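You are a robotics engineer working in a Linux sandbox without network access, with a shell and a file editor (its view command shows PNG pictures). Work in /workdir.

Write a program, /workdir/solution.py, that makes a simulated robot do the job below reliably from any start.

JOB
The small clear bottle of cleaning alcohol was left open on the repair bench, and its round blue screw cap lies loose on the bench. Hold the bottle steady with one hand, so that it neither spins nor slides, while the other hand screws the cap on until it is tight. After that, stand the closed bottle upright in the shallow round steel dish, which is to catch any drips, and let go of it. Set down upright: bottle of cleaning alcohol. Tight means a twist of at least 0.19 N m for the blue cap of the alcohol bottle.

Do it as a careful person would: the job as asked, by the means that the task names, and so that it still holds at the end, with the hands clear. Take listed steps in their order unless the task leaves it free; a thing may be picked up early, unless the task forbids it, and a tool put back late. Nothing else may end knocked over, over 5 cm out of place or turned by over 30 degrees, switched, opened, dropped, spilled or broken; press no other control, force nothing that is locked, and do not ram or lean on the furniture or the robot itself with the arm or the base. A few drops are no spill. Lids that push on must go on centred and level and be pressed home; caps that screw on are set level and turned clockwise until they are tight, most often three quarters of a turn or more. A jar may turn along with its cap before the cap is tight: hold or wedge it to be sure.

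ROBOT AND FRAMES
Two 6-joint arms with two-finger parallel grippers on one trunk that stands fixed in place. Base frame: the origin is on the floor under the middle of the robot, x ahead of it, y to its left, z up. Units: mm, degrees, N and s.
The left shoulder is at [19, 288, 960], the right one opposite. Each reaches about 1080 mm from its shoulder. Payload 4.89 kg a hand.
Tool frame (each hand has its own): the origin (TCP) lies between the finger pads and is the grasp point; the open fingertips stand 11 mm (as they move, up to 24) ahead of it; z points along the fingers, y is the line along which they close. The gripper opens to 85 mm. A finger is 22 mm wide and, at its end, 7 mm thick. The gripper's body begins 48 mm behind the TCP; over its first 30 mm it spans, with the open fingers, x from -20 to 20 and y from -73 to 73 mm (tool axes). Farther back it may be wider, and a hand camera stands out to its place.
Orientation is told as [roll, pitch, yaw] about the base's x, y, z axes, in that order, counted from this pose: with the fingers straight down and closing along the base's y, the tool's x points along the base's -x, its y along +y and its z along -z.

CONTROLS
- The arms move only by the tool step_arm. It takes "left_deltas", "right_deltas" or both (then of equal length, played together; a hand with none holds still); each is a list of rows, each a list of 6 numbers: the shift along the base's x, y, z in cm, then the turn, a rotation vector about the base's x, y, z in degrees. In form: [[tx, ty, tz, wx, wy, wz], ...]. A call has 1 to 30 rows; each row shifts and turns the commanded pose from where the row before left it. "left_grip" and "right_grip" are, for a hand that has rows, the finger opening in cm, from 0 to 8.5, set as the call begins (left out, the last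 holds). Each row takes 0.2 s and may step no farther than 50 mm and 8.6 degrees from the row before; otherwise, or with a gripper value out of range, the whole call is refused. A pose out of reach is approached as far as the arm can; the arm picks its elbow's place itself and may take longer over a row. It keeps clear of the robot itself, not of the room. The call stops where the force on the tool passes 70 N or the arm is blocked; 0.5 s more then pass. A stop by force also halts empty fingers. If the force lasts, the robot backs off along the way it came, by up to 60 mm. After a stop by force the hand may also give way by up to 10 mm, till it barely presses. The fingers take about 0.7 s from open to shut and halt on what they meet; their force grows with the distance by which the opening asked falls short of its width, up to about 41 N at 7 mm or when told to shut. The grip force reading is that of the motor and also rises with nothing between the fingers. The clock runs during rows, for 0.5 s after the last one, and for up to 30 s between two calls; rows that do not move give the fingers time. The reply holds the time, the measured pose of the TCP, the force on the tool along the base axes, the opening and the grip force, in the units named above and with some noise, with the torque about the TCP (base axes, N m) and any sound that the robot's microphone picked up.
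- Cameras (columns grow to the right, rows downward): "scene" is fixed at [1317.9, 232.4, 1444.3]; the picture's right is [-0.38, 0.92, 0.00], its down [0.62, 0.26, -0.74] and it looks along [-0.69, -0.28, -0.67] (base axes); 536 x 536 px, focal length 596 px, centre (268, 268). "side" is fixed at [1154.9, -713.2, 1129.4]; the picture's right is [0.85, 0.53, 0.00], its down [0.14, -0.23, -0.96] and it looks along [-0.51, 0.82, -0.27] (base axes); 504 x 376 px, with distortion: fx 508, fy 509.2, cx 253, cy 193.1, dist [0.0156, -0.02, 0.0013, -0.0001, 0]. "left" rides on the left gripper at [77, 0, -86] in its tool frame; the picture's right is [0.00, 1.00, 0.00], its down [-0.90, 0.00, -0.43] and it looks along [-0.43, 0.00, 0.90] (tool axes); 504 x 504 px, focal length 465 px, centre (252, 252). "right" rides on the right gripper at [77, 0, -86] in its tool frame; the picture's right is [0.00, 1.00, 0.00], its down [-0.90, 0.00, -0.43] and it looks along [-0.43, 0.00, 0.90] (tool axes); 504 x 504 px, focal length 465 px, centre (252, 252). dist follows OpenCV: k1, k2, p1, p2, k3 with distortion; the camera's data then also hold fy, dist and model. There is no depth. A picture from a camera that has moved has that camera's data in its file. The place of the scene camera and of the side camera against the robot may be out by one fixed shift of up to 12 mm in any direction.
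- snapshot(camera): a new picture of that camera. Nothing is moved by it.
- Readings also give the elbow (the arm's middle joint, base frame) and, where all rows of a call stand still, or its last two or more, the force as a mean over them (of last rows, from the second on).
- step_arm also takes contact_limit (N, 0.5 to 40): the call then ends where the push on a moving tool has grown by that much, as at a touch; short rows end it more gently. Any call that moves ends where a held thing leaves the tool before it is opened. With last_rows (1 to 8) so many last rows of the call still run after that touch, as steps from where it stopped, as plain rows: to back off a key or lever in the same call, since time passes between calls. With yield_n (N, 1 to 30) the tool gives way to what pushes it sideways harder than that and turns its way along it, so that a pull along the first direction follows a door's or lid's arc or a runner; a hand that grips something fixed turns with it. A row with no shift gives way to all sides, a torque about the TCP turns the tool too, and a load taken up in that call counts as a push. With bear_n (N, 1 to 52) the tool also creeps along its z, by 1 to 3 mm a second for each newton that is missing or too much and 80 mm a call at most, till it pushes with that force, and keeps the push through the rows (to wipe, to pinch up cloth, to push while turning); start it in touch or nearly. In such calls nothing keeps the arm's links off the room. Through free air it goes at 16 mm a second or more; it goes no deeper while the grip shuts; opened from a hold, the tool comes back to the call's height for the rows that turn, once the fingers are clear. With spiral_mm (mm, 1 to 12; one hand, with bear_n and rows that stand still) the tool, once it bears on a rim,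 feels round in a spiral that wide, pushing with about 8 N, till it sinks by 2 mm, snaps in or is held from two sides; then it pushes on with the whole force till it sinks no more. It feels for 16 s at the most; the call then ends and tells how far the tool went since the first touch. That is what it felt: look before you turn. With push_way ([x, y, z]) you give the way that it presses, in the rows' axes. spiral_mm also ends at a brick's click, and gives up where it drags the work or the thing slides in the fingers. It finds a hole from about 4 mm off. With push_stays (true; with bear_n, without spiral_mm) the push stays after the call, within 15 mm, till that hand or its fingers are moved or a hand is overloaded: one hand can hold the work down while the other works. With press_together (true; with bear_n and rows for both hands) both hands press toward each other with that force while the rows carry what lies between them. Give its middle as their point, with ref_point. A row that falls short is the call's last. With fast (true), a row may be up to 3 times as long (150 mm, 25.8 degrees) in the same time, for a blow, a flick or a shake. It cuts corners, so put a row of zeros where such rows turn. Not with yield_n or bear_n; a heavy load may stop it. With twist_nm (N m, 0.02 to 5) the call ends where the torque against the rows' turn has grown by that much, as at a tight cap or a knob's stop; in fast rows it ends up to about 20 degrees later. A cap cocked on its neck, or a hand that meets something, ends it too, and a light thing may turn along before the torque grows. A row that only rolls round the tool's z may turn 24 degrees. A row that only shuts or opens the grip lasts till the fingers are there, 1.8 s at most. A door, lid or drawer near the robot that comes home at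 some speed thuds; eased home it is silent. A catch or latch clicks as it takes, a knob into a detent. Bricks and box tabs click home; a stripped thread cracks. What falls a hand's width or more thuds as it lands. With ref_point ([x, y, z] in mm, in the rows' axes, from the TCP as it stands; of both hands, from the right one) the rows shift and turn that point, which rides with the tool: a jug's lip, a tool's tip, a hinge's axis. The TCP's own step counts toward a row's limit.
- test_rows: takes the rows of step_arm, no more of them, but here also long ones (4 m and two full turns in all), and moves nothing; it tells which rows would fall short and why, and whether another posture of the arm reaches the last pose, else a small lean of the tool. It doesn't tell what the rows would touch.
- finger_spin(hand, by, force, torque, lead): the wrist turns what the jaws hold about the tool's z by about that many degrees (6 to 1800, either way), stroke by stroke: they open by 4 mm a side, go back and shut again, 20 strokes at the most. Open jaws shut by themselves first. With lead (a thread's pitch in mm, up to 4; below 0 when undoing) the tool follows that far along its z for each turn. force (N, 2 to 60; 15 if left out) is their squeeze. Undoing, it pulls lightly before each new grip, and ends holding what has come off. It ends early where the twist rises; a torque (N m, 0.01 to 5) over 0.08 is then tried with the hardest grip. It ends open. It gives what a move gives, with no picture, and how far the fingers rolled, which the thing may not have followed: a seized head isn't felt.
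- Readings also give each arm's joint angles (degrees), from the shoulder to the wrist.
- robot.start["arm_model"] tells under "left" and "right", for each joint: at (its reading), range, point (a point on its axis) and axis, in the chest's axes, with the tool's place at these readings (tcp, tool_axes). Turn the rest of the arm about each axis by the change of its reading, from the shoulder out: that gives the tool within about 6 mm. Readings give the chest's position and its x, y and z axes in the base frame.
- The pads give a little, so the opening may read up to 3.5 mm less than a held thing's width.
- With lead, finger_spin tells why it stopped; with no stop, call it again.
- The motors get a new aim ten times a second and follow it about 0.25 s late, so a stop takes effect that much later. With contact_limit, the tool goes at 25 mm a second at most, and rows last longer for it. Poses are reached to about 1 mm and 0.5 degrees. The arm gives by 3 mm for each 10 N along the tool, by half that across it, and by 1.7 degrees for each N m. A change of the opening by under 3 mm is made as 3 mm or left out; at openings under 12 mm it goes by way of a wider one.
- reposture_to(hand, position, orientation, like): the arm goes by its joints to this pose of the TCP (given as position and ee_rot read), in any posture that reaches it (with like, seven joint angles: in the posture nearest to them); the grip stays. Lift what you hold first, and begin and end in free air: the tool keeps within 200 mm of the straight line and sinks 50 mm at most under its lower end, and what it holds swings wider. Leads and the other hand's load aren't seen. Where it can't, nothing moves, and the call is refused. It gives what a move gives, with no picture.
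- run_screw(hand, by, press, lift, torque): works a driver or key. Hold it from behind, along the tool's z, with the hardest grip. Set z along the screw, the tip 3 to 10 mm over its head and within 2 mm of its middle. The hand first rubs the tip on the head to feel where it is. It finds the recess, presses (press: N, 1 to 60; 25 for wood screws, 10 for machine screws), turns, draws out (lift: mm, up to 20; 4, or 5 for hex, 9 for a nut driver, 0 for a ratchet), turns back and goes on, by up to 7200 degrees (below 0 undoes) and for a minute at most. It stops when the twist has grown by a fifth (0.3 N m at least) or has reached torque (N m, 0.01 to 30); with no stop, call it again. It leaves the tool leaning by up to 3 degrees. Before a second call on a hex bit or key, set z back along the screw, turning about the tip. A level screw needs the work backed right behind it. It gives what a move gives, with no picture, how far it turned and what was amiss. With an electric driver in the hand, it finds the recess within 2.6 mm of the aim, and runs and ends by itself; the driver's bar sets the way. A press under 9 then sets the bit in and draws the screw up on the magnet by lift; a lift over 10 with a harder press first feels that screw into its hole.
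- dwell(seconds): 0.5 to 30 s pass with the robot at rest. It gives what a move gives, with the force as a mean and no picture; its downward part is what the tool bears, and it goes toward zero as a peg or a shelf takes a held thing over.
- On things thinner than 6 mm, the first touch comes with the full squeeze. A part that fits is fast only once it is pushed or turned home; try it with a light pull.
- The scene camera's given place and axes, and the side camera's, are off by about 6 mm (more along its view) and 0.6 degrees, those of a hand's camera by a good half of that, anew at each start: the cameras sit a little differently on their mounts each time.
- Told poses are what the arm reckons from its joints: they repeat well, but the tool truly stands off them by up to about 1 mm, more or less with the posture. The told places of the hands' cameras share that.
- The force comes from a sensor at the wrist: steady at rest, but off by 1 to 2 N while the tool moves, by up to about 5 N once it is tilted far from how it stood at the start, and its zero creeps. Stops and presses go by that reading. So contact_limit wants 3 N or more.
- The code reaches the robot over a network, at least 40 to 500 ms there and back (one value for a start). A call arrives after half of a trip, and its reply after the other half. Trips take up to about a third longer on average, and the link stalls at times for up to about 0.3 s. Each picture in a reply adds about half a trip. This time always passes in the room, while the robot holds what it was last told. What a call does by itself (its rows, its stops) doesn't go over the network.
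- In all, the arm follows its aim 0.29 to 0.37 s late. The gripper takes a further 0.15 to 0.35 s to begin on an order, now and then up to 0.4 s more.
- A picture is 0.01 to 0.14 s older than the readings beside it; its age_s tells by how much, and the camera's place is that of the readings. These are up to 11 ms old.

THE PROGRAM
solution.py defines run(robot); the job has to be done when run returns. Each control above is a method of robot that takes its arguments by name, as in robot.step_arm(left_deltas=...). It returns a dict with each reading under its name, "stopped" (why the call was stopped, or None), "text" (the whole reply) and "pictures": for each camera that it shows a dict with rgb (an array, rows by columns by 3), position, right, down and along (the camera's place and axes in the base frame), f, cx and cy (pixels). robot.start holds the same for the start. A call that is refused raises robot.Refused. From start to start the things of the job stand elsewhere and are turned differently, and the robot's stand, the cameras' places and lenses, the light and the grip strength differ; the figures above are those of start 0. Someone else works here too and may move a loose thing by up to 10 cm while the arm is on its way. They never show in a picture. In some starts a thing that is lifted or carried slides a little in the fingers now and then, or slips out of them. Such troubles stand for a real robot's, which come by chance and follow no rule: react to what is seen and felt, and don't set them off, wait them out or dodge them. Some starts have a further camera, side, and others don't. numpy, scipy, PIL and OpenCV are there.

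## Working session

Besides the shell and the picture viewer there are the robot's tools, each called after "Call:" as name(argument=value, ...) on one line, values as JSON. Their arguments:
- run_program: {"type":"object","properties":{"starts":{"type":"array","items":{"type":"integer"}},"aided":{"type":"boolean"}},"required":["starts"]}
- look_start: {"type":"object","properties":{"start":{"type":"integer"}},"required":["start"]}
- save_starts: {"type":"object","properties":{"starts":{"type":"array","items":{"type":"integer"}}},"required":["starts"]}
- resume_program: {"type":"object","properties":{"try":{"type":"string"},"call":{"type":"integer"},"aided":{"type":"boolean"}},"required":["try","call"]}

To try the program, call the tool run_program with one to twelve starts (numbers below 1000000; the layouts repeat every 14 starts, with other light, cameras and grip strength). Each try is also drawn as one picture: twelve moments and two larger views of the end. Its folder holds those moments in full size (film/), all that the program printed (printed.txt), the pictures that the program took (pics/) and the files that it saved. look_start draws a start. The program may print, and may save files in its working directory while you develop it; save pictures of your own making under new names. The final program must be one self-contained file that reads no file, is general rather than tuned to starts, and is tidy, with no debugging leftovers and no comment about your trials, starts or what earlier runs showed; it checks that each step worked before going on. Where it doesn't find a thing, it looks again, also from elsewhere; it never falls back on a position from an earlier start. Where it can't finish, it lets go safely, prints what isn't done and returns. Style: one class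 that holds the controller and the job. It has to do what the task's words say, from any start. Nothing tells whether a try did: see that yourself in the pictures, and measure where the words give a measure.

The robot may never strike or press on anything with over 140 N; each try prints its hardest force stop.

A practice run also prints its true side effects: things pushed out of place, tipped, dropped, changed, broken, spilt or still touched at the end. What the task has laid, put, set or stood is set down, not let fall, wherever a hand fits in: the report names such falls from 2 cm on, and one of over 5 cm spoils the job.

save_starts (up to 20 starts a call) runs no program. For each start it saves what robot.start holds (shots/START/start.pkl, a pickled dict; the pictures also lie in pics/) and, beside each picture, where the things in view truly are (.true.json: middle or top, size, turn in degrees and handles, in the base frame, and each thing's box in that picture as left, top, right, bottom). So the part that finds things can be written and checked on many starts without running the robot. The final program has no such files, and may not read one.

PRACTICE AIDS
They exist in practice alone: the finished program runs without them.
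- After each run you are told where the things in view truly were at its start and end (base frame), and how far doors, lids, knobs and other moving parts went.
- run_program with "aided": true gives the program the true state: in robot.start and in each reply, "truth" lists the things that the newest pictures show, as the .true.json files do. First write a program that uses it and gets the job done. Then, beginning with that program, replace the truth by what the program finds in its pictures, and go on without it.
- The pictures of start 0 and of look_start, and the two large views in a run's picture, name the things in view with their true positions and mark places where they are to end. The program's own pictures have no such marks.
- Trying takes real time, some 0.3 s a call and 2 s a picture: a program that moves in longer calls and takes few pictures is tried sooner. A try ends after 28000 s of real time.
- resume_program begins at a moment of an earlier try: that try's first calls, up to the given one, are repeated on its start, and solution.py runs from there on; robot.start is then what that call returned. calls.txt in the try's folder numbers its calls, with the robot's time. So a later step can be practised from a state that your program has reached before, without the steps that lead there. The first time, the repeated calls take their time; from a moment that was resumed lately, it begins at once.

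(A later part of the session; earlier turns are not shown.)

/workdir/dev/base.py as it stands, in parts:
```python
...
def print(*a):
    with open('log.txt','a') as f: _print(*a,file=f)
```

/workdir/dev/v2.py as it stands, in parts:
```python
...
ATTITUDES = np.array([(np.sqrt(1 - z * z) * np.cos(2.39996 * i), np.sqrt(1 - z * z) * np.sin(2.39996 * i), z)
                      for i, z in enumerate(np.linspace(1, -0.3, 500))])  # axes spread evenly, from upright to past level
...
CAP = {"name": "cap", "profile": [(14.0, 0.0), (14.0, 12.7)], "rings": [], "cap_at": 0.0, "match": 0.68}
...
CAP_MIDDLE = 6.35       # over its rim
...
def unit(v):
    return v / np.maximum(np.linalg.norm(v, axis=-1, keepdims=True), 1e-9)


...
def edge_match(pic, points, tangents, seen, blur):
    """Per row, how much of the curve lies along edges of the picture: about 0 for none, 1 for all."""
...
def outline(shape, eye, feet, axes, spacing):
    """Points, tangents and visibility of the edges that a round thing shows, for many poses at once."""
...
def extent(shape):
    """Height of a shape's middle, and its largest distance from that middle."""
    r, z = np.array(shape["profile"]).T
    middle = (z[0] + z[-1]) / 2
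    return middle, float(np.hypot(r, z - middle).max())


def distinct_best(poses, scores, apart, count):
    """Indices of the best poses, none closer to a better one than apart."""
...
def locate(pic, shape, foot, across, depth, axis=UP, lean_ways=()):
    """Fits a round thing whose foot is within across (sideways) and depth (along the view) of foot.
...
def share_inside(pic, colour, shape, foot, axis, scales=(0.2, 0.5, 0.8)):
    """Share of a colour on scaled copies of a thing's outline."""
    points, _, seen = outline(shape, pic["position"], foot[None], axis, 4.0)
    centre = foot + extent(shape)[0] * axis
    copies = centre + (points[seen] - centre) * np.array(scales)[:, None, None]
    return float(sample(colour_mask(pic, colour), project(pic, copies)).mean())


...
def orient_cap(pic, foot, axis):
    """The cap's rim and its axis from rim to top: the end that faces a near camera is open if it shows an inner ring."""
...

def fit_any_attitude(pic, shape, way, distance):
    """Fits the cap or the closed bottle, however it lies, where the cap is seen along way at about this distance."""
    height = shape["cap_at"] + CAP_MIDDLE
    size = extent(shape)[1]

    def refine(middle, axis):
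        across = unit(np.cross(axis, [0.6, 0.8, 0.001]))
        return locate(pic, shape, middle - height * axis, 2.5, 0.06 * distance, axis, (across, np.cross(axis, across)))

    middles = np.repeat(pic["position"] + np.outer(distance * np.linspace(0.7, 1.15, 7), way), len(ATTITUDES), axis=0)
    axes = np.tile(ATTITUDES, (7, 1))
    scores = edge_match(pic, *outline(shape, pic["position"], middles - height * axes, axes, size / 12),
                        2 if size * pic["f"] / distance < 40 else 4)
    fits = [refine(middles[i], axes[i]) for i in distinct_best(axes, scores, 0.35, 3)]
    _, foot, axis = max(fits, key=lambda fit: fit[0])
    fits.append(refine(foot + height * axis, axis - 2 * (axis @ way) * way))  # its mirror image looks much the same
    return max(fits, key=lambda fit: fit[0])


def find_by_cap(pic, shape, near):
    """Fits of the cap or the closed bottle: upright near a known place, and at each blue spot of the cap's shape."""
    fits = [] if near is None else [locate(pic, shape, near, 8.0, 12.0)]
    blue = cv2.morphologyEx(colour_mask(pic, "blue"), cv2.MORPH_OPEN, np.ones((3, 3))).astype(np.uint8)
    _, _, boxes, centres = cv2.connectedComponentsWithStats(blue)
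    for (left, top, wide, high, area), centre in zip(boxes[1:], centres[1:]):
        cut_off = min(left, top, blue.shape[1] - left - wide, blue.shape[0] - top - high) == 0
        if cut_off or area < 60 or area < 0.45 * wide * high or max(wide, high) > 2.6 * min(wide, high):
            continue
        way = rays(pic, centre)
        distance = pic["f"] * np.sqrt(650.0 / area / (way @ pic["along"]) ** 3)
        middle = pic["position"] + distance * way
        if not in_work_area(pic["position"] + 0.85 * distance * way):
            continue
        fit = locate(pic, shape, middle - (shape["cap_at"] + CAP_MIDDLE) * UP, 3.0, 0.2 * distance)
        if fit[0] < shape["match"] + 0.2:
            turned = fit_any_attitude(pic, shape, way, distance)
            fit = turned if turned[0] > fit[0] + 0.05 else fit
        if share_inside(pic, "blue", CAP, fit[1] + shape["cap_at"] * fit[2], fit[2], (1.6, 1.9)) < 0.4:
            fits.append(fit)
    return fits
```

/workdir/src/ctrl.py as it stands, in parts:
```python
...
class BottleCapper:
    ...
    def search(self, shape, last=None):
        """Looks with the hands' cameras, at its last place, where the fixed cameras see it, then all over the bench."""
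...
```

View /workdir/dev/t.png

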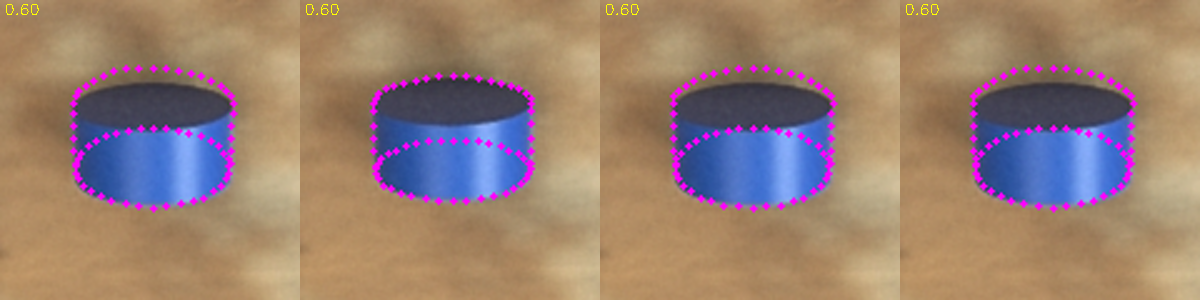

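```bash
cd /workdir; python3 - <<'E'
p='src/vision.py'; s=open(p).read()
old=s[s.index('def fit_any_attitude'):s.index('def find_by_cap')]
new='''def fit_any_attitude(pic, shape, way, distance):
    """Fits the cap or the closed bottle, however it lies, where the cap is seen along way at about this distance."""
    height = shape["cap_at"] + CAP_MIDDLE
    size = extent(shape)[1]

    def refine(middle, axis):
        across = unit(np.cross(axis, [0.6, 0.8, 0.001]))
        return locate(pic, shape, middle - height * axis, 2.5, 0.06 * distance, axis, (across, np.cross(axis, across)))

    # The cap's end may mirror the bench, which puts its middle off that of the blue spot, along its axis.
    attitudes = ATTITUDES * np.sign(-ATTITUDES @ way)[:, None] if shape is CAP else ATTITUDES
    middles = np.vstack([pic["position"] + share * distance * way + off * attitudes
                         for share in np.linspace(0.7, 1.15, 7) for off in (0.0, 3.0)])
    axes = np.tile(attitudes, (14, 1))
    scores = edge_match(pic, *outline(shape, pic["position"], middles - height * axes, axes, size / 12),
                        2 if size * pic["f"] / distance < 40 else 4)
    fits = [refine(middles[i], axes[i]) for i in distinct_best(axes, scores, 0.3, 4)]
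    _, foot, axis = max(fits, key=lambda fit: fit[0])
    fits.append(refine(foot + height * axis, axis - 2 * (axis @ way) * way))  # its mirror image looks much the same
    return max(fits, key=lambda fit: fit[0])


'''
s=s.replace(old,new)
open(p,'w').write(s)
E
cat src/head.py src/vision.py > dev/v2.py; cat > dev/c8.py <<'E'
from c3 import *
from multiprocessing import Pool
C=[]
for d in sorted(glob.glob('/workdir/runs/014*')+glob.glob('/workdir/runs/015*')):
    last='';k=0
    for l in open(d+'/log.txt'):
        if 'truth' in l: last=l
        m=re.search(r'sight\((right|left), cap.*#(\d+)',l)
        if m and re.search(r'blu\[.*\]/(8|9)\d',last) and k<6: C.append((d,int(m.group(2)))); k+=1
def one(c):
    x=get(*c); pic=x['pic']; t=time.time(); F=find_by_cap(pic,CAP,None); T=[t for k,t in x['truth'].items() if k[:3]=='blu'][0]
    if not F: return f'{c[0][-7:]} {c[1]} none'
    m,f,a=max(F,key=lambda f:f[0]); f2,a2=orient_cap(pic,f,a)
    return f"{c[0][-7:]} {c[1]} {x['cam'][0]} d{np.linalg.norm(f-pic['position']):.0f} {m:.2f} err {np.round(f+6.35*a-T['centre'],1)} axis {np.round(a2,2)} col {share_inside(pic,'bluish',CAP,f,a):.2f} {time.time()-t:.1f}s"
with Pool(2) as P: print(*P.map(one,C),sep='\n')
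E
cd dev; python3 c8.py
```

```text
_start8 34 r d200 0.85 err [ 0.1  1.7 -0.4] axis [-0.88  0.48  0.01] col 1.00 3.2s
_start8 36 r d137 0.85 err [-0.5  1.4 -0.3] axis [-0.87  0.49  0.  ] col 1.00 2.8s
_start8 39 r d197 0.83 err [1.1 0.5 0.3] axis [-0.88  0.48 -0.01] col 1.00 3.0s
_start8 42 r d293 0.79 err [ 3.1 -1.7 -4.8] axis [ 0.86 -0.5   0.11] col 1.00 2.1s
_start8 80 r d198 0.85 err [0.5 1.1 0.4] axis [-0.87  0.49  0.01] col 1.00 3.0s
_start8 82 r d138 0.84 err [-0.6  1.2 -0.5] axis [-0.87  0.5   0.  ] col 1.00 3.0s
_start0 78 r d291 0.84 err [-0.2 -0.6 -0.5] axis [-0.5   0.86 -0.01] col 1.00 2.5s
_start0 82 r d212 0.84 err [-0.8 -0.2 -0.1] axis [ 0.5  -0.87  0.01] col 1.00 2.7s
_start0 84 r d149 0.86 err [-0.1 -0.8  0.2] axis [ 0.5  -0.87  0.  ] col 1.00 2.8s
_start1 79 r d307 0.77 err [ 3.1 -2.5 -9.5] axis [ 0.75 -0.64  0.17] col 1.00 1.3s
_start1 82 r d210 0.84 err [ 0.2  0.5 -0.6] axis [ 0.77 -0.64  0.01] col 1.00 2.6s
_start1 84 r d159 0.86 err [ 0.2  0.3 -0.9] axis [-0.77  0.64 -0.01] col 1.00 2.7s
start12 73 r d300 0.82 err [ 1.6  1.9 -1.7] axis [-0.99  0.16  0.  ] col 0.92 1.7s
start12 76 r d209 0.85 err [1.8 1.3 0.6] axis [-0.99  0.16  0.01] col 0.94 2.7s
start12 78 r d161 0.87 err [ 1.   0.8 -0.3] axis [ 0.99 -0.17 -0.01] col 1.00 2.6s
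_start4 89 r d300 0.83 err [ 0.5  1.1 -2.7] axis [-0.64  0.77 -0.  ] col 1.00 1.2s
_start4 92 r d219 0.84 err [ 0.5  0.9 -0.9] axis [-0.65  0.76 -0.  ] col 1.00 2.5s
_start4 94 r d160 0.83 err [ 0.8  0.6 -0.5] axis [ 0.65 -0.76 -0.01] col 1.00 2.6s
_start6 115 r d304 0.78 err [-4.9 -1.  -8.8] axis [-0.99 -0.    0.15] col 1.00 0.9s
_start6 118 r d208 0.86 err [-1.3 -1.1 -0.1] axis [-1.   -0.01  0.01] col 0.82 2.5s
_start6 122 r d298 0.82 err [-1.7 -0.8  0.4] axis [-1.   -0.01  0.  ] col 0.90 1.6s
_start6 125 r d206 0.85 err [-1.7 -0.8 -0.5] axis [-1.   -0.01  0.01] col 0.81 2.6s
_start6 129 r d300 0.82 err [-1.8 -1.  -1.5] axis [-1.   -0.01 -0.  ] col 0.90 1.1s
_start6 132 r d203 0.85 err [-1.3 -0.8 -0.4] axis [-1.   -0.01  0.01] col 0.82 2.5s
_start7 241 r d297 0.80 err [ 1.8 -2.4 -0.5] axis [-1.  0.  0.] col 0.95 1.4s
_start7 244 r d214 0.85 err [ 1.5 -1.8 -0.3] axis [-1. -0. -0.] col 1.00 2.3s
_start7 246 r d158 0.86 err [ 0.7 -1.6 -0.4] axis [ 1.    0.01 -0.  ] col 1.00 2.5s
```

```bash
cd /workdir/src; wc -l *.py; cat head.py; cat ctrl.py
```

```text
   585 ctrl.py
    44 devtail.py
   929 final.py
    63 head.py
    31 inj1.py
    27 inj2.py
    28 inj3.py
    17 inj4.py
   284 vision.py
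  2008 total
"""Screws the blue cap onto the alcohol bottle and stands the closed bottle in the steel dish.

The left hand holds the bottle from the side; the right hand sets and turns the cap from above.
Things are found by fitting their outlines to the edges in the pictures. Units: mm, degrees, N, N m.
"""
import itertools

import cv2
import numpy as np
from scipy.spatial.transform import Rotation

UP = np.array([0.0, 0.0, 1.0])
LEVEL = np.array([1.0, 1.0, 0.0])
FINGERS_DOWN = np.diag([-1.0, 1.0, -1.0])
ATTITUDES = np.array([(np.sqrt(1 - z * z) * np.cos(2.39996 * i), np.sqrt(1 - z * z) * np.sin(2.39996 * i), z)
                      for i, z in enumerate(np.linspace(1, -0.3, 500))])  # axes spread evenly, from upright to past level

# Round things: (radius, height) profile from the foot up, inner rings that show from above, least edge match.
BODY = [(21.5, 0.0), (24.0, 2.8), (24.0, 69.3), (12.0, 88.5)]
CAP_ON = [(12.0, 89.4), (14.0, 89.5), (14.0, 102.2)]
OPEN_BOTTLE = {"name": "bottle", "profile": BODY + [(12.0, 100.0)], "rings": [], "match": 0.53}
OPEN_TOP = {"profile": [(22.2, 72.4), (12.0, 88.5), (12.0, 100.0)], "rings": [(10.9, 100.0)], "footless": True}
CLOSED_BOTTLE = {"name": "bottle", "profile": BODY + CAP_ON, "rings": [], "cap_at": 89.5, "match": 0.5}
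CLOSED_TOP = {"profile": [(24.0, 62.0)] + BODY[2:] + CAP_ON, "rings": [], "footless": True, "cap_at": 89.5}
CAP = {"name": "cap", "profile": [(14.0, 0.0), (14.0, 12.7)], "rings": [], "cap_at": 0.0, "match": 0.68}
DISH = {"name": "dish", "profile": [(39.5, 0.0), (52.2, 21.5)], "rings": [(38.5, 0.5)], "footless": True,
        "match": 0.47}
CLOSE_MATCH = 0.5       # least edge match of a thing at the fingers, which hide some of it

# Straight edges of an open finger's pad, as (x, y, z) ends in the tool frame.
PAD_EDGES = [((-7.0, 42.5, 11.0), (7.0, 42.5, 11.0)), ((-11.0, 42.5, 7.0), (-11.0, 42.5, -12.0)),
             ((11.0, 43.9, 7.0), (11.0, 43.9, -12.0)), ((11.0, 48.9, 7.0), (11.0, 48.9, -10.0)),
             ((10.0, 43.5, 8.9), (10.0, 48.4, 8.9))]

# Balls (x, y, z, radius) that cover a half-open hand, the bottle and the dish.
HAND_BALLS = np.array([(0, side * y, z, r) for side in (-1, 1) for y, z, r in
                       ((26, 14, 11), (27, -6, 12), (41, -28, 17), (48, -50, 18), (50, -72, 20))]
                      + [(0, 0, -72, 25), (0, 0, -105, 44), (0, 0, -145, 44), (0, 0, -195, 48), (0, 0, -245, 62),
                         (-36, 0, -102, 26), (55, 0, -112, 20), (85, 0, -101, 22)], float)
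BOTTLE_BALLS = np.array([(0, 0, 12, 26), (0, 0, 38, 26), (0, 0, 64, 26), (0, 0, 92, 15)], float)
DISH_BALLS = np.array([(40 * np.cos(a), 40 * np.sin(a), 13, 15) for a in np.radians(range(0, 360, 30))])

NECK_TOP = 100.0        # heights over the bottle's foot: its mouth,
CAP_SEATED = 92.2       # the rim of a cap that is set on,
CAP_TIGHT = 89.5        # the rim of a tight cap,
BOTTLE_GRIP = 54.0      # and the left hand's grip
CAP_GRIP = 24.5         # the right TCP over the rim of the cap that it holds
CAP_MIDDLE = 6.35       # over its rim
CAP_OPENING = 45.0
TIPPING = (-35, 55)     # the right hand's leans for giving the cap a quarter turn
CAP_WIDTH = 29.0        # openings that the grippers read on the cap
BOTTLE_WIDTH = 47.0     # and on the bottle
DISH_FLOOR = 4.0
CARRY_HEIGHT = 35.0     # the carried bottle's foot over the bench
BESIDE_DISH = 82.0      # the bottle's middle from the dish's, with room between them
CLEAR_HEIGHT = 215.0    # the right TCP over the bench, where its fingers clear the left hand
LOOKOUT_Z = 1040.0
WRIST_REACH = 800.0     # of the left wrist from its arm's base, with the hand level
DOWN_REACH = 884.0      # of the right TCP from its arm's base, with the fingers down
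TWIST_AIM = 0.30        # well over the 0.19 that counts as tight
TWIST_ENOUGH = 0.23     # where the fingers slip on the cap before that




def direction(heading):
    return np.array([np.cos(np.radians(heading)), np.sin(np.radians(heading)), 0.0])


def heading_of(way):
    return float(np.degrees(np.arctan2(way[1], way[0])))


def level_distance(a, b):
    return float(np.linalg.norm((a - b) * LEVEL))


def lean(axis):
    return float(np.degrees(np.arccos(np.clip(axis[2], -1.0, 1.0))))


def side_axes(heading, dip=11.0):
    """Tool axes for fingers that point along heading and a little down, with the camera on top."""
    return Rotation.from_euler("xyz", [0, dip - 90, heading], degrees=True).as_matrix() @ np.diag([1.0, -1.0, -1.0])


def down_axes(yaw, pitch=0.0):
    return Rotation.from_euler("xyz", [0, pitch, yaw], degrees=True).as_matrix() @ FINGERS_DOWN


def grip_point(foot, heading):
    """Where the left TCP holds a bottle that stands at foot."""
    return foot + BOTTLE_GRIP * UP - 4.0 * direction(heading)


def cap_place(rim, axis):
    """Where the rim of an upright cap would be that has the same middle."""
    return rim + CAP_MIDDLE * (axis - UP)


def placed(balls, origin, axes=np.eye(3)):
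    return np.c_[origin + balls[:, :3] @ axes.T, balls[:, 3]]


def gap(balls, others):
    apart = np.linalg.norm(balls[:, None, :3] - others[:, :3], axis=2)
    return float((apart - balls[:, 3:] - others[:, 3]).min())


class BottleCapper:
    """The controller and the job. A step that cannot be done raises RuntimeError."""

    def __init__(self, robot):
        self.robot = robot
        self.state = dict(robot.start)
        self.fixed_cameras = [name for name in ("scene", "side") if name in robot.start["pictures"]]
        self.arm_base = {hand: (robot.start["chest position"] + np.array(model["point"][0])) * LEVEL
                         for hand, model in robot.start["arm_model"].items()}
        self.camera_fit = {hand: (np.zeros(3), 0.0) for hand in self.arm_base}
        self.bench = self.bottle = self.cap = self.dish = None
        self.cap_axis = UP
        self.bad_footing = []
        self.closed = False

    # Moving

    def call(self, control, **arguments):
        reply = getattr(self.robot, control)(**arguments)
        self.state.update(reply)
        return reply

    def position(self, hand):
        return np.array(self.state[hand + "_position"], float)

    def axes(self, hand):
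        return Rotation.from_euler("xyz", self.state[hand + "_ee_rot"], degrees=True).as_matrix() @ FINGERS_DOWN

    def heading(self):
        """Where the left fingers point."""
        return heading_of(self.axes("left")[:, 2])

    def yaw(self):
        """The right hand's turn about the vertical, counted through the wrist's whole range."""
        joints = self.state["right_joint angles"]
        return joints[0] - joints[6]

    def holds(self, hand, width=None):
        """Whether the fingers squeeze something, or something of this width."""
        opening = self.state[hand + "_gripper_width"]
        return self.state[hand + "_gripper_force"] > 8 and (opening > 10 if width is None else abs(opening - width) < 3)

    def step(self, hand, rows, **options):
        """Plays the rows and a resting one; returns why they were stopped, or None."""
        rows = [[float(value) for value in row] for row in rows] + [[0.0] * 6]
        for first in range(0, len(rows), 30):
            stop = self.call("step_arm", **{hand + "_deltas": rows[first:first + 30]}, **options)["stopped"]
            if stop:
                return stop
        return None

    def move(self, hand, position, axes=None, stride=35.0, **options):
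        """Goes straight to a pose; tells whether it got there without a stop."""
        shift = position - self.position(hand)
        turn = np.zeros(3) if axes is None else Rotation.from_matrix(axes @ self.axes(hand).T).as_rotvec(degrees=True)
        count = int(np.ceil(max(np.linalg.norm(shift) / stride, np.linalg.norm(turn) / 8, 1)))
        stop = self.step(hand, [np.r_[shift / 10, turn] / count] * count, **options)
        return not stop and np.linalg.norm(position - self.position(hand)) < 4

    def rise(self, hand, height):
        """Goes straight up to at least this height over the bench."""
        for _ in range(2):
            missing = self.bench + height - self.position(hand)[2]
            if missing > 3:
                self.move(hand, self.position(hand) + missing * UP)

    def touch_down(self, hand, distance):
        """Lowers the hand gently by up to distance; tells whether it met something."""
        count = int(np.ceil(max(distance, 3.0) / 3))
        return bool(self.step(hand, [[0, 0, -0.3, 0, 0, 0]] * count, contact_limit=4))

    def roll(self, yaw):
        """Turns the right hand about the vertical; tells whether it got there without a stop."""
        turn = yaw - self.yaw()
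        count = int(np.ceil(abs(turn) / 20))
        stop = self.step("right", [[0, 0, 0, 0, 0, turn / count]] * count) if abs(turn) > 1 else None
        return not stop and abs(yaw - self.yaw()) < 5

    def grip(self, hand, opening):
        if opening == 0 or abs(self.state[hand + "_gripper_width"] - opening) > 2:
            self.step(hand, [[0] * 6], **{hand + "_grip": opening / 10})

    def within_reach(self, point):
        """The point, drawn in towards the right arm's base as far as needed."""
        out = (point - self.arm_base["right"]) * LEVEL
        return point - unit(out) * max(np.linalg.norm(out) - DOWN_REACH, 0.0)

    def hover(self, place, yaw):
        """Takes the right hand over a place, passing above the left hand."""
        self.rise("right", CLEAR_HEIGHT)
        self.move("right", self.within_reach(np.r_[place[:2], self.bench + CLEAR_HEIGHT]), down_axes(self.yaw()))
        return self.roll(yaw)

    def watch(self, place, heading):
        """Aims the right hand's camera at a place on the bench, from high up and from the side."""
        position = self.within_reach(np.r_[(place - 195 * direction(heading))[:2], LOOKOUT_Z])
        if self.bench is not None:
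            self.rise("right", CLEAR_HEIGHT)
        if abs(self.yaw() - heading) > 60:
            self.roll(heading)
        if np.linalg.norm(position - self.position("right")) > 30 or abs(self.yaw() - heading) > 10:
            self.move("right", position, down_axes(heading, -15))

    # Looking

    def look(self, camera):
        """A new picture; a hand's camera is put right by what it shows of its own open fingers."""
        pic = dict(self.call("snapshot", camera=camera)["pictures"][camera])
        if camera in self.camera_fit:
            if self.camera_fit[camera][1] < 0.7 and self.state[camera + "_gripper_width"] > 84:
                fit = camera_shift(pic, self.position(camera), self.axes(camera))
                if fit[1] > max(self.camera_fit[camera][1], 0.5):
                    self.camera_fit[camera] = fit
            pic["position"] = pic["position"] + self.axes(camera) @ self.camera_fit[camera][0]
        return pic

    def sight(self, camera, shape, near=None, least=None):
        """Foot and axis of a thing in a new picture, near the given place or elsewhere; None if it isn't seen."""
        pic = self.look(camera)
        fits = find_by_cap(pic, shape, near) if "cap_at" in shape else find_standing(pic, shape, self.bench, near)
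        for match, foot, axis in sorted(fits, key=lambda fit: -fit[0]):
            if match > (least or shape["match"]) and in_work_area(foot) and right_colours(pic, shape, foot, axis):
                return orient_cap(pic, foot, axis) if shape is CAP else (foot, axis)
        return None

    def search(self, shape, last=None):
        """Looks with the hands' cameras, at its last place, where the fixed cameras see it, then all over the bench."""
        for camera in ("left", "right") if shape is OPEN_BOTTLE else ("right", "left"):
            seen = self.sight(camera, shape, last)
            if seen:
                return seen
        hints = [self.sight(camera, shape, least=0.45) for camera in self.fixed_cameras]
        places = [] if last is None else [last]
        places += [hint[0] for hint in hints if hint]
        places += [np.array([x, y, 0.0]) for x, y in ((680, -120), (900, -120), (950, 120), (700, 120), (550, 0))]
        for heading, place in itertools.product((35, 80), places):
            self.watch(place, heading)
            seen = self.sight("right", shape)
            if seen:
                return seen
        raise RuntimeError(f"the {shape['name']} is nowhere to be seen")

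    def fit_close(self, camera, shape, foot, spread=7.0):
        """Foot and axis of a thing that is expected at the fingers, or None if it isn't there."""
        pic = self.look(camera)
        lean_ways = () if shape is OPEN_TOP else (direction(self.heading()), direction(self.heading() + 90))
        match, foot, axis = locate(pic, shape, foot, spread, spread, UP, lean_ways)
        return (foot, axis) if match > CLOSE_MATCH and right_colours(pic, shape, foot, axis) else None

    def survey(self):
        """Turns the left hand level, and finds the things and the height of the bench."""
        orientation = Rotation.from_matrix(side_axes(-28, 20) @ FINGERS_DOWN.T).as_euler("xyz", degrees=True)
        self.call("reposture_to", hand="left", position=[540, 220, LOOKOUT_Z - 20], orientation=orientation.tolist(),
                  like=[15, 30, 0, 100, 30, -80, 0])
        self.watch(self.search(CAP)[0], 25)
        self.cap = cap_place(*self.search(CAP))
        self.bench = self.cap[2]
        self.bottle = self.search(OPEN_BOTTLE)[0]
        self.bench = (self.cap[2] + self.bottle[2]) / 2
        self.dish = self.search(DISH)[0]

    # Planning

    def cap_yaw(self, foot, heading):
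        """The right hand's best turn for taking the cap while the bottle is held at foot, and the gap it leaves."""
        others = np.vstack([placed(HAND_BALLS, grip_point(foot, heading), side_axes(heading)),
                            placed(BOTTLE_BALLS, foot), placed(DISH_BALLS, self.dish), *self.bad_footing])
        pitches = (0,) if lean(self.cap_axis) < 30 else (0, *TIPPING)
        way_down = np.vstack([placed(HAND_BALLS, (CAP_GRIP + height) * UP, down_axes(0, pitch))
                              for pitch in pitches for height in range(0, 151, 25)])
        on_side = 30 <= lean(self.cap_axis) <= 150
        options = []
        for yaw in np.arange((heading_of(self.cap_axis) + 120) % 180 - 120, 181, 180) if on_side else range(-120, 181, 10):
            room = gap(placed(way_down, self.cap, Rotation.from_rotvec(yaw * UP, degrees=True).as_matrix()), others)
            options.append((min(room, 25.0) - 0.02 * abs((yaw - heading + 90) % 180 - 90), room, yaw))
        _, room, yaw = max(options)
        return yaw, room

    def plan(self):
        """Where and from which side the left hand best holds the bottle, so that the right hand can work."""
        radial = heading_of(self.bottle - self.arm_base["left"])
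        held = self.holds("left")
< truncated lines 303-359 >
...           return False
        if np.linalg.norm(grip_point(seen[0], heading) - self.position("left")) > 1.5:
            self.move("left", grip_point(seen[0], heading), side_axes(heading), stride=8.0)
        self.grip("left", 0)
        seen = self.fit_close("left", top, seen[0])
        if not seen or not self.holds("left", BOTTLE_WIDTH):
            self.grip("left", 85)
            return False
        self.bottle = seen[0]
        if not self.closed:
            self.bench = self.bottle[2]
        return True

    def regrip_bottle(self):
        """Lets the bottle stand free for a moment and grips it afresh."""
        self.grip("left", 85)
        if not self.grip_bottle(self.heading()):
            self.rise("left", BOTTLE_GRIP + 100)
            self.find_bottle()
            self.hold_bottle()

    def shift_bottle(self, place, heading):
        """Moves the open bottle a hair above the bench to a better place, stopping early if it slides in the grip."""
        start, turn = self.position("left"), heading - self.heading()
        shift = (grip_point(place, heading) - start) * LEVEL
        held = self.move("left", start + 4 * UP, stride=4.0)
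        count = int(np.ceil(max(np.linalg.norm(shift) / 14, abs(turn) / 12)))
        for share in np.arange(1, count + 1) / count:
            held = held and self.move("left", start + 4 * UP + share * shift, side_axes(heading - (1 - share) * turn), 7.0)
            expected = self.position("left") - grip_point(np.zeros(3), self.heading())
            seen = self.fit_close("left", OPEN_TOP, expected, 12.0)
            self.bottle = np.r_[(seen[0] if seen else expected)[:2], self.bench]
            if not (held and seen and level_distance(seen[0], expected) < 4):
                break
        if self.holds("left"):
            self.touch_down("left", 9)
        self.regrip_bottle()

    # The cap in the right hand

    def pick_cap(self):
        """Takes the cap off the bench, or does the next thing that this needs; tells whether the hand holds it."""
        self.cap = cap_place(*self.search(CAP, self.cap))
        place, heading = self.plan()
        if level_distance(place, self.bottle) > 1 or abs(heading - self.heading()) > 1:
            self.watch(self.cap, 25)
            self.shift_bottle(place, heading)
            return False
        yaw, room = self.cap_yaw(self.bottle, heading)
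        if room < 3:
            raise RuntimeError("there is no room for the hand round the cap")
        self.grip("right", CAP_OPENING)
        if self.approach_cap(yaw):
            if lean(self.cap_axis) >= 30:
                self.tip_cap(yaw)
            elif self.grip_cap(yaw):
                return True
        self.rise("right", CLEAR_HEIGHT)
        return False

    def approach_cap(self, yaw):
        """Comes down over the cap, looking again on the way; tells whether it lies where and how it was expected."""
        self.hover(self.cap, yaw)
        for height in (120, 50):
            self.move("right", self.cap + height * UP, down_axes(yaw))
            seen = self.sight("right", CAP, self.cap)
            if not seen or level_distance(cap_place(*seen), self.cap) > 10:
                return False
            self.cap = cap_place(*seen)
        expected, self.cap_axis = self.cap_axis, seen[1]
        return abs(expected @ self.cap_axis) > 0.95 and abs(lean(expected) - lean(self.cap_axis)) < 30

    def grip_cap(self, yaw):
        """Feels for the bench with the fingertips on either side of the cap, and shuts them just above it."""
        if not (self.move("right", self.cap + 42 * UP, down_axes(yaw)) and self.touch_down("right", 28)):
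            return False
        if self.position("right")[2] > self.cap[2] + CAP_GRIP + 0.5:
            self.bad_footing.append(placed(HAND_BALLS[[0, 5]], self.position("right"), self.axes("right")))
            return False
        self.move("right", self.position("right") + 3 * UP)
        self.grip("right", 0)
        if not self.holds("right", CAP_WIDTH):
            self.grip("right", CAP_OPENING)
        return self.holds("right")

    def tip_cap(self, yaw):
        """Gives the cap a quarter turn: the hand takes it leaning one way and sets it down leaning the other."""
        sense = -1 if self.cap_axis @ direction(yaw) > 0.5 else 1
        taking, leaving = (down_axes(yaw, pitch) for pitch in TIPPING[::sense])
        way = sense * direction(yaw)
        # The cap is taken so far to one side of the pads that it reaches below them after the turn.
        over = self.cap + 40 * UP - (8.0 if lean(self.cap_axis) > 150 else 16.0) * way
        if (self.move("right", over + 50 * UP, taking) and self.move("right", over, taking)
                and self.touch_down("right", 36)):
            self.move("right", self.position("right") + 2.5 * UP)
            self.grip("right", 0)
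            if self.move("right", over, stride=7.0) and self.move("right", over + 28 * way, leaving):
                self.cap_axis = leaving @ taking.T @ self.cap_axis
            self.touch_down("right", 32)
            self.grip("right", CAP_OPENING)
        self.rise("right", 90)
        self.move("right", self.position("right") + 40 * UP, down_axes(yaw))

    def bring_cap(self):
        """Carries the cap over the bottle's mouth from the side, past the left camera; tells whether it got there."""
        heading = self.heading()
        over_mouth = self.bottle + (NECK_TOP + CAP_GRIP + 22) * UP
        lifted = np.r_[self.position("right")[:2], over_mouth[2]]
        behind = (over_mouth - lifted) @ direction(heading)
        yaw = heading + 180 * (self.yaw() > heading + 90)
        return (self.move("right", lifted, stride=25.0)
                and (behind < 10 or self.move("right", lifted + behind * direction(heading), stride=25.0))
                and self.roll(yaw) and self.move("right", over_mouth, down_axes(yaw), stride=25.0))

    def set_cap(self):
        """Lines the held cap up with the mouth by the left hand's camera, and sets it on level."""
        aim = self.bottle + (NECK_TOP + 6.5) * UP
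        self.move("right", aim + CAP_GRIP * UP, stride=5.0, contact_limit=4)
        rim = self.position("right") - CAP_GRIP * UP
        for _ in range(5):
            seen = self.holds("right", CAP_WIDTH) and self.fit_close("left", CAP, rim, 10.0)
            if not seen:
                return
            rim, axis = seen
            if level_distance(rim, aim) < 0.9 and lean(axis) < 2:
                break
            righting = Rotation.from_rotvec(np.cross(axis, UP) * (lean(axis) > 1.5))
            self.move("right", aim + righting.apply(self.position("right") - rim),
                      righting.as_matrix() @ self.axes("right"), stride=5.0)
            rim = aim
        if self.touch_down("right", rim[2] - self.bottle[2] - CAP_SEATED + 4):
            self.grip("right", CAP_OPENING)

    def put_cap_back(self):
        """Sets a cap that is still in the hand down where it was taken from."""
        yaw = self.cap_yaw(self.bottle, self.heading())[0]
        self.hover(self.cap, yaw)
        self.move("right", self.cap + (CAP_GRIP + 20) * UP, down_axes(yaw))
        self.touch_down("right", 26)
        self.grip("right", CAP_OPENING)
        self.rise("right", CLEAR_HEIGHT)

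    def grip_on_neck(self, rim, yaw):
        """Grips the cap on the bottle with the fingers centred round it; tells whether they hold it."""
        self.grip("right", CAP_OPENING)
        turned = self.roll(yaw) if level_distance(self.position("right"), rim) < 5 else self.hover(rim, yaw)
        seen = (turned and self.move("right", rim + CAP_GRIP * UP, down_axes(yaw))
                and self.fit_close("right", CAP, rim, 5.0))
        if not seen or not self.move("right", np.r_[seen[0][:2], rim[2] + CAP_GRIP]):
            return False
        self.grip("right", 0)
        if not self.holds("right", CAP_WIDTH):
            self.grip("right", CAP_OPENING)
        return self.holds("right")

    def twist(self):
        return self.call("dwell", seconds=0.5)["right_ft_torque"][2]

    def screw(self, rim):
        """Turns the cap clockwise, gripping anew where the wrist runs out; tells whether it got tight."""
        loose = rim[2] - self.bottle[2] > CAP_SEATED - 0.7
        for _ in range(4):
            rest = self.twist()
            if not self.grip_on_neck(rim, self.state["right_joint angles"][0] + 160):
                return False
            start = self.yaw()
            if loose and self.step("right", [[0, 0, 0, 0, 0, -8]] * 29, bear_n=3, twist_nm=0.15):
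                if start - self.yaw() < 120:  # it binds too early, so the thread is crossed: back it off
                    self.step("right", [[0, 0, 0, 0, 0, 8]] * int((start - self.yaw()) / 8 + 2), bear_n=3)
                    return False
            loose, twists = False, [0.0]
            while (self.holds("right") and self.holds("left", BOTTLE_WIDTH) and self.state["right_joint angles"][6] < 160
                   and twists[-1] < TWIST_AIM and min(twists[-6:]) < TWIST_ENOUGH and len(twists) < 70):
                self.step("right", [[0, 0, 0, 0, 0, -2.5]] * 2 + [[0] * 6], bear_n=3)
                twists.append(self.state["right_ft_torque"][2] - rest)
            under_load = self.twist()
            self.grip("right", CAP_OPENING)
            if under_load - self.twist() > TWIST_ENOUGH:
                return True
        return False

    def close_bottle(self):
        """Goes on from wherever the cap is, on the bench, in the hand or on the neck, until it is tight."""
        tight = False
        for _ in range(16):
            if self.holds("right"):
                self.put_cap_back()
            on_neck = self.fit_close("left", CAP, self.bottle + (CAP_SEATED + 2) * UP)
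            if not on_neck:
                self.check_bottle()
                if self.pick_cap() and self.bring_cap():
                    self.set_cap()
                continue
            rim, axis = on_neck
            height = rim[2] - self.bottle[2]
            level = lean(axis) < 3.5 and height < CAP_SEATED + 1.5
            if tight and level and height < CAP_TIGHT + 1.5:
                self.closed = True
                return
            if level:
                tight = self.screw(rim)
                self.grip("right", CAP_OPENING)
                self.roll(self.heading())
            elif self.grip_on_neck(rim, self.heading()):
                self.set_cap()
        raise RuntimeError("the cap did not go on tight")

    def check_bottle(self):
        """Makes sure that the open bottle is still in the left hand, with its mouth where it is thought to be."""
        seen = self.holds("left", BOTTLE_WIDTH) and self.fit_close("left", OPEN_TOP, self.bottle)
        if not seen or np.linalg.norm(seen[0] - self.bottle) > 2:
            self.rise("right", CLEAR_HEIGHT)
            self.regrip_bottle()

    # The bottle into the dish

    def held_foot(self):
        """The foot of the closed bottle in the left hand, however far it has slid down; None if it isn't held."""
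        firm = self.position("left") - grip_point(np.zeros(3), self.heading())
        for slide in (0, 20, 40):
            seen = self.holds("left") and self.fit_close("left", CAP, firm + (CAP_TIGHT - slide) * UP, 12.0)
            if seen:
                return seen[0] - CAP_TIGHT * seen[1]
        return None

    def carry(self):
        """Takes the bottle over the dish, watching both; ends early where the bottle has to be gripped afresh.

        It crosses the rim sideways, so that the pads keep the bottle from tipping should it slide down onto the rim.
        """
        for _ in range(14):
            heading = heading_of(self.dish - self.arm_base["left"])
            bearing = (heading_of(self.bottle - self.dish) - heading + 180) % 360 - 180
            goal = self.dish + BESIDE_DISH * direction(heading + np.copysign(np.clip(abs(bearing), 70, 110), bearing))
            if level_distance(self.bottle, goal) < 12 or level_distance(self.bottle, self.dish) < BESIDE_DISH - 8:
                goal = self.dish
            lift = (self.bench + CARRY_HEIGHT - self.bottle[2]) * UP
            share = 0.0 if lift[2] > 4 else min(100 / max(level_distance(self.bottle, goal), 1.0), 1.0)
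            self.move("left", self.position("left") + lift + share * (goal - self.bottle) * LEVEL,
                      side_axes(share * heading + (1 - share) * self.heading()), stride=8.0)
            foot = self.held_foot()
            if foot is None:
                return
            self.bottle = foot
            self.dish = (self.sight("right", DISH, self.dish, least=0.36) or [self.dish])[0]
            apart = level_distance(foot, self.dish)
            slid = np.linalg.norm(grip_point(foot, self.heading()) - self.position("left")) > 12
            if apart < (12 if slid else 4) or (slid and apart > BESIDE_DISH - 8):
                return

    def set_bottle_down(self):
        """Lowers a held bottle until it stands, lets go and draws the hand back."""
        if self.holds("left"):
            self.touch_down("left", self.position("left")[2] - BOTTLE_GRIP - self.bench + 5)
        self.grip("left", 85)
        way = direction(self.heading())
        self.bottle = np.r_[(self.position("left") + 4 * way)[:2], self.bench + DISH_FLOOR / 2]
        self.move("left", self.position("left") - 60 * way + 5 * UP, stride=15.0)
        self.move("left", self.position("left") - 65 * way + 25 * UP)

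    def stand_in_dish(self):
        for _ in range(6):
            self.watch(self.dish, 55)
            self.dish = self.search(DISH, self.dish)[0]
            self.watch(self.dish, 55)
            self.carry()
            self.set_bottle_down()
            self.find_bottle()
            self.dish = (self.sight("right", DISH, self.dish, least=0.36) or self.search(DISH))[0]
            if level_distance(self.bottle, self.dish) < 15:
                return
            self.rise("left", BOTTLE_GRIP + 100)
            self.hold_bottle()
        raise RuntimeError("the bottle did not come to stand in the dish")

    # The job

    def let_go(self):
        """Sets down whatever the hands still hold, and takes them clear."""
        if self.holds("right"):
            self.put_cap_back()
        if self.bench is not None:
            self.rise("right", CLEAR_HEIGHT)
        if self.holds("left"):
            self.set_bottle_down()

    def run(self):
        try:
            self.survey()
            self.hold_bottle()
            self.close_bottle()
            self.stand_in_dish()
            print("Done: the cap is tight and the bottle stands in the dish.")
        except (RuntimeError, self.robot.Refused) as trouble:
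            undone = "the bottle is not in the dish" if self.closed else "the bottle is neither closed nor in the dish"
            print(f"Not done: {undone} ({trouble}).")
            self.let_go()


def run(robot):
    BottleCapper(robot).run()
```

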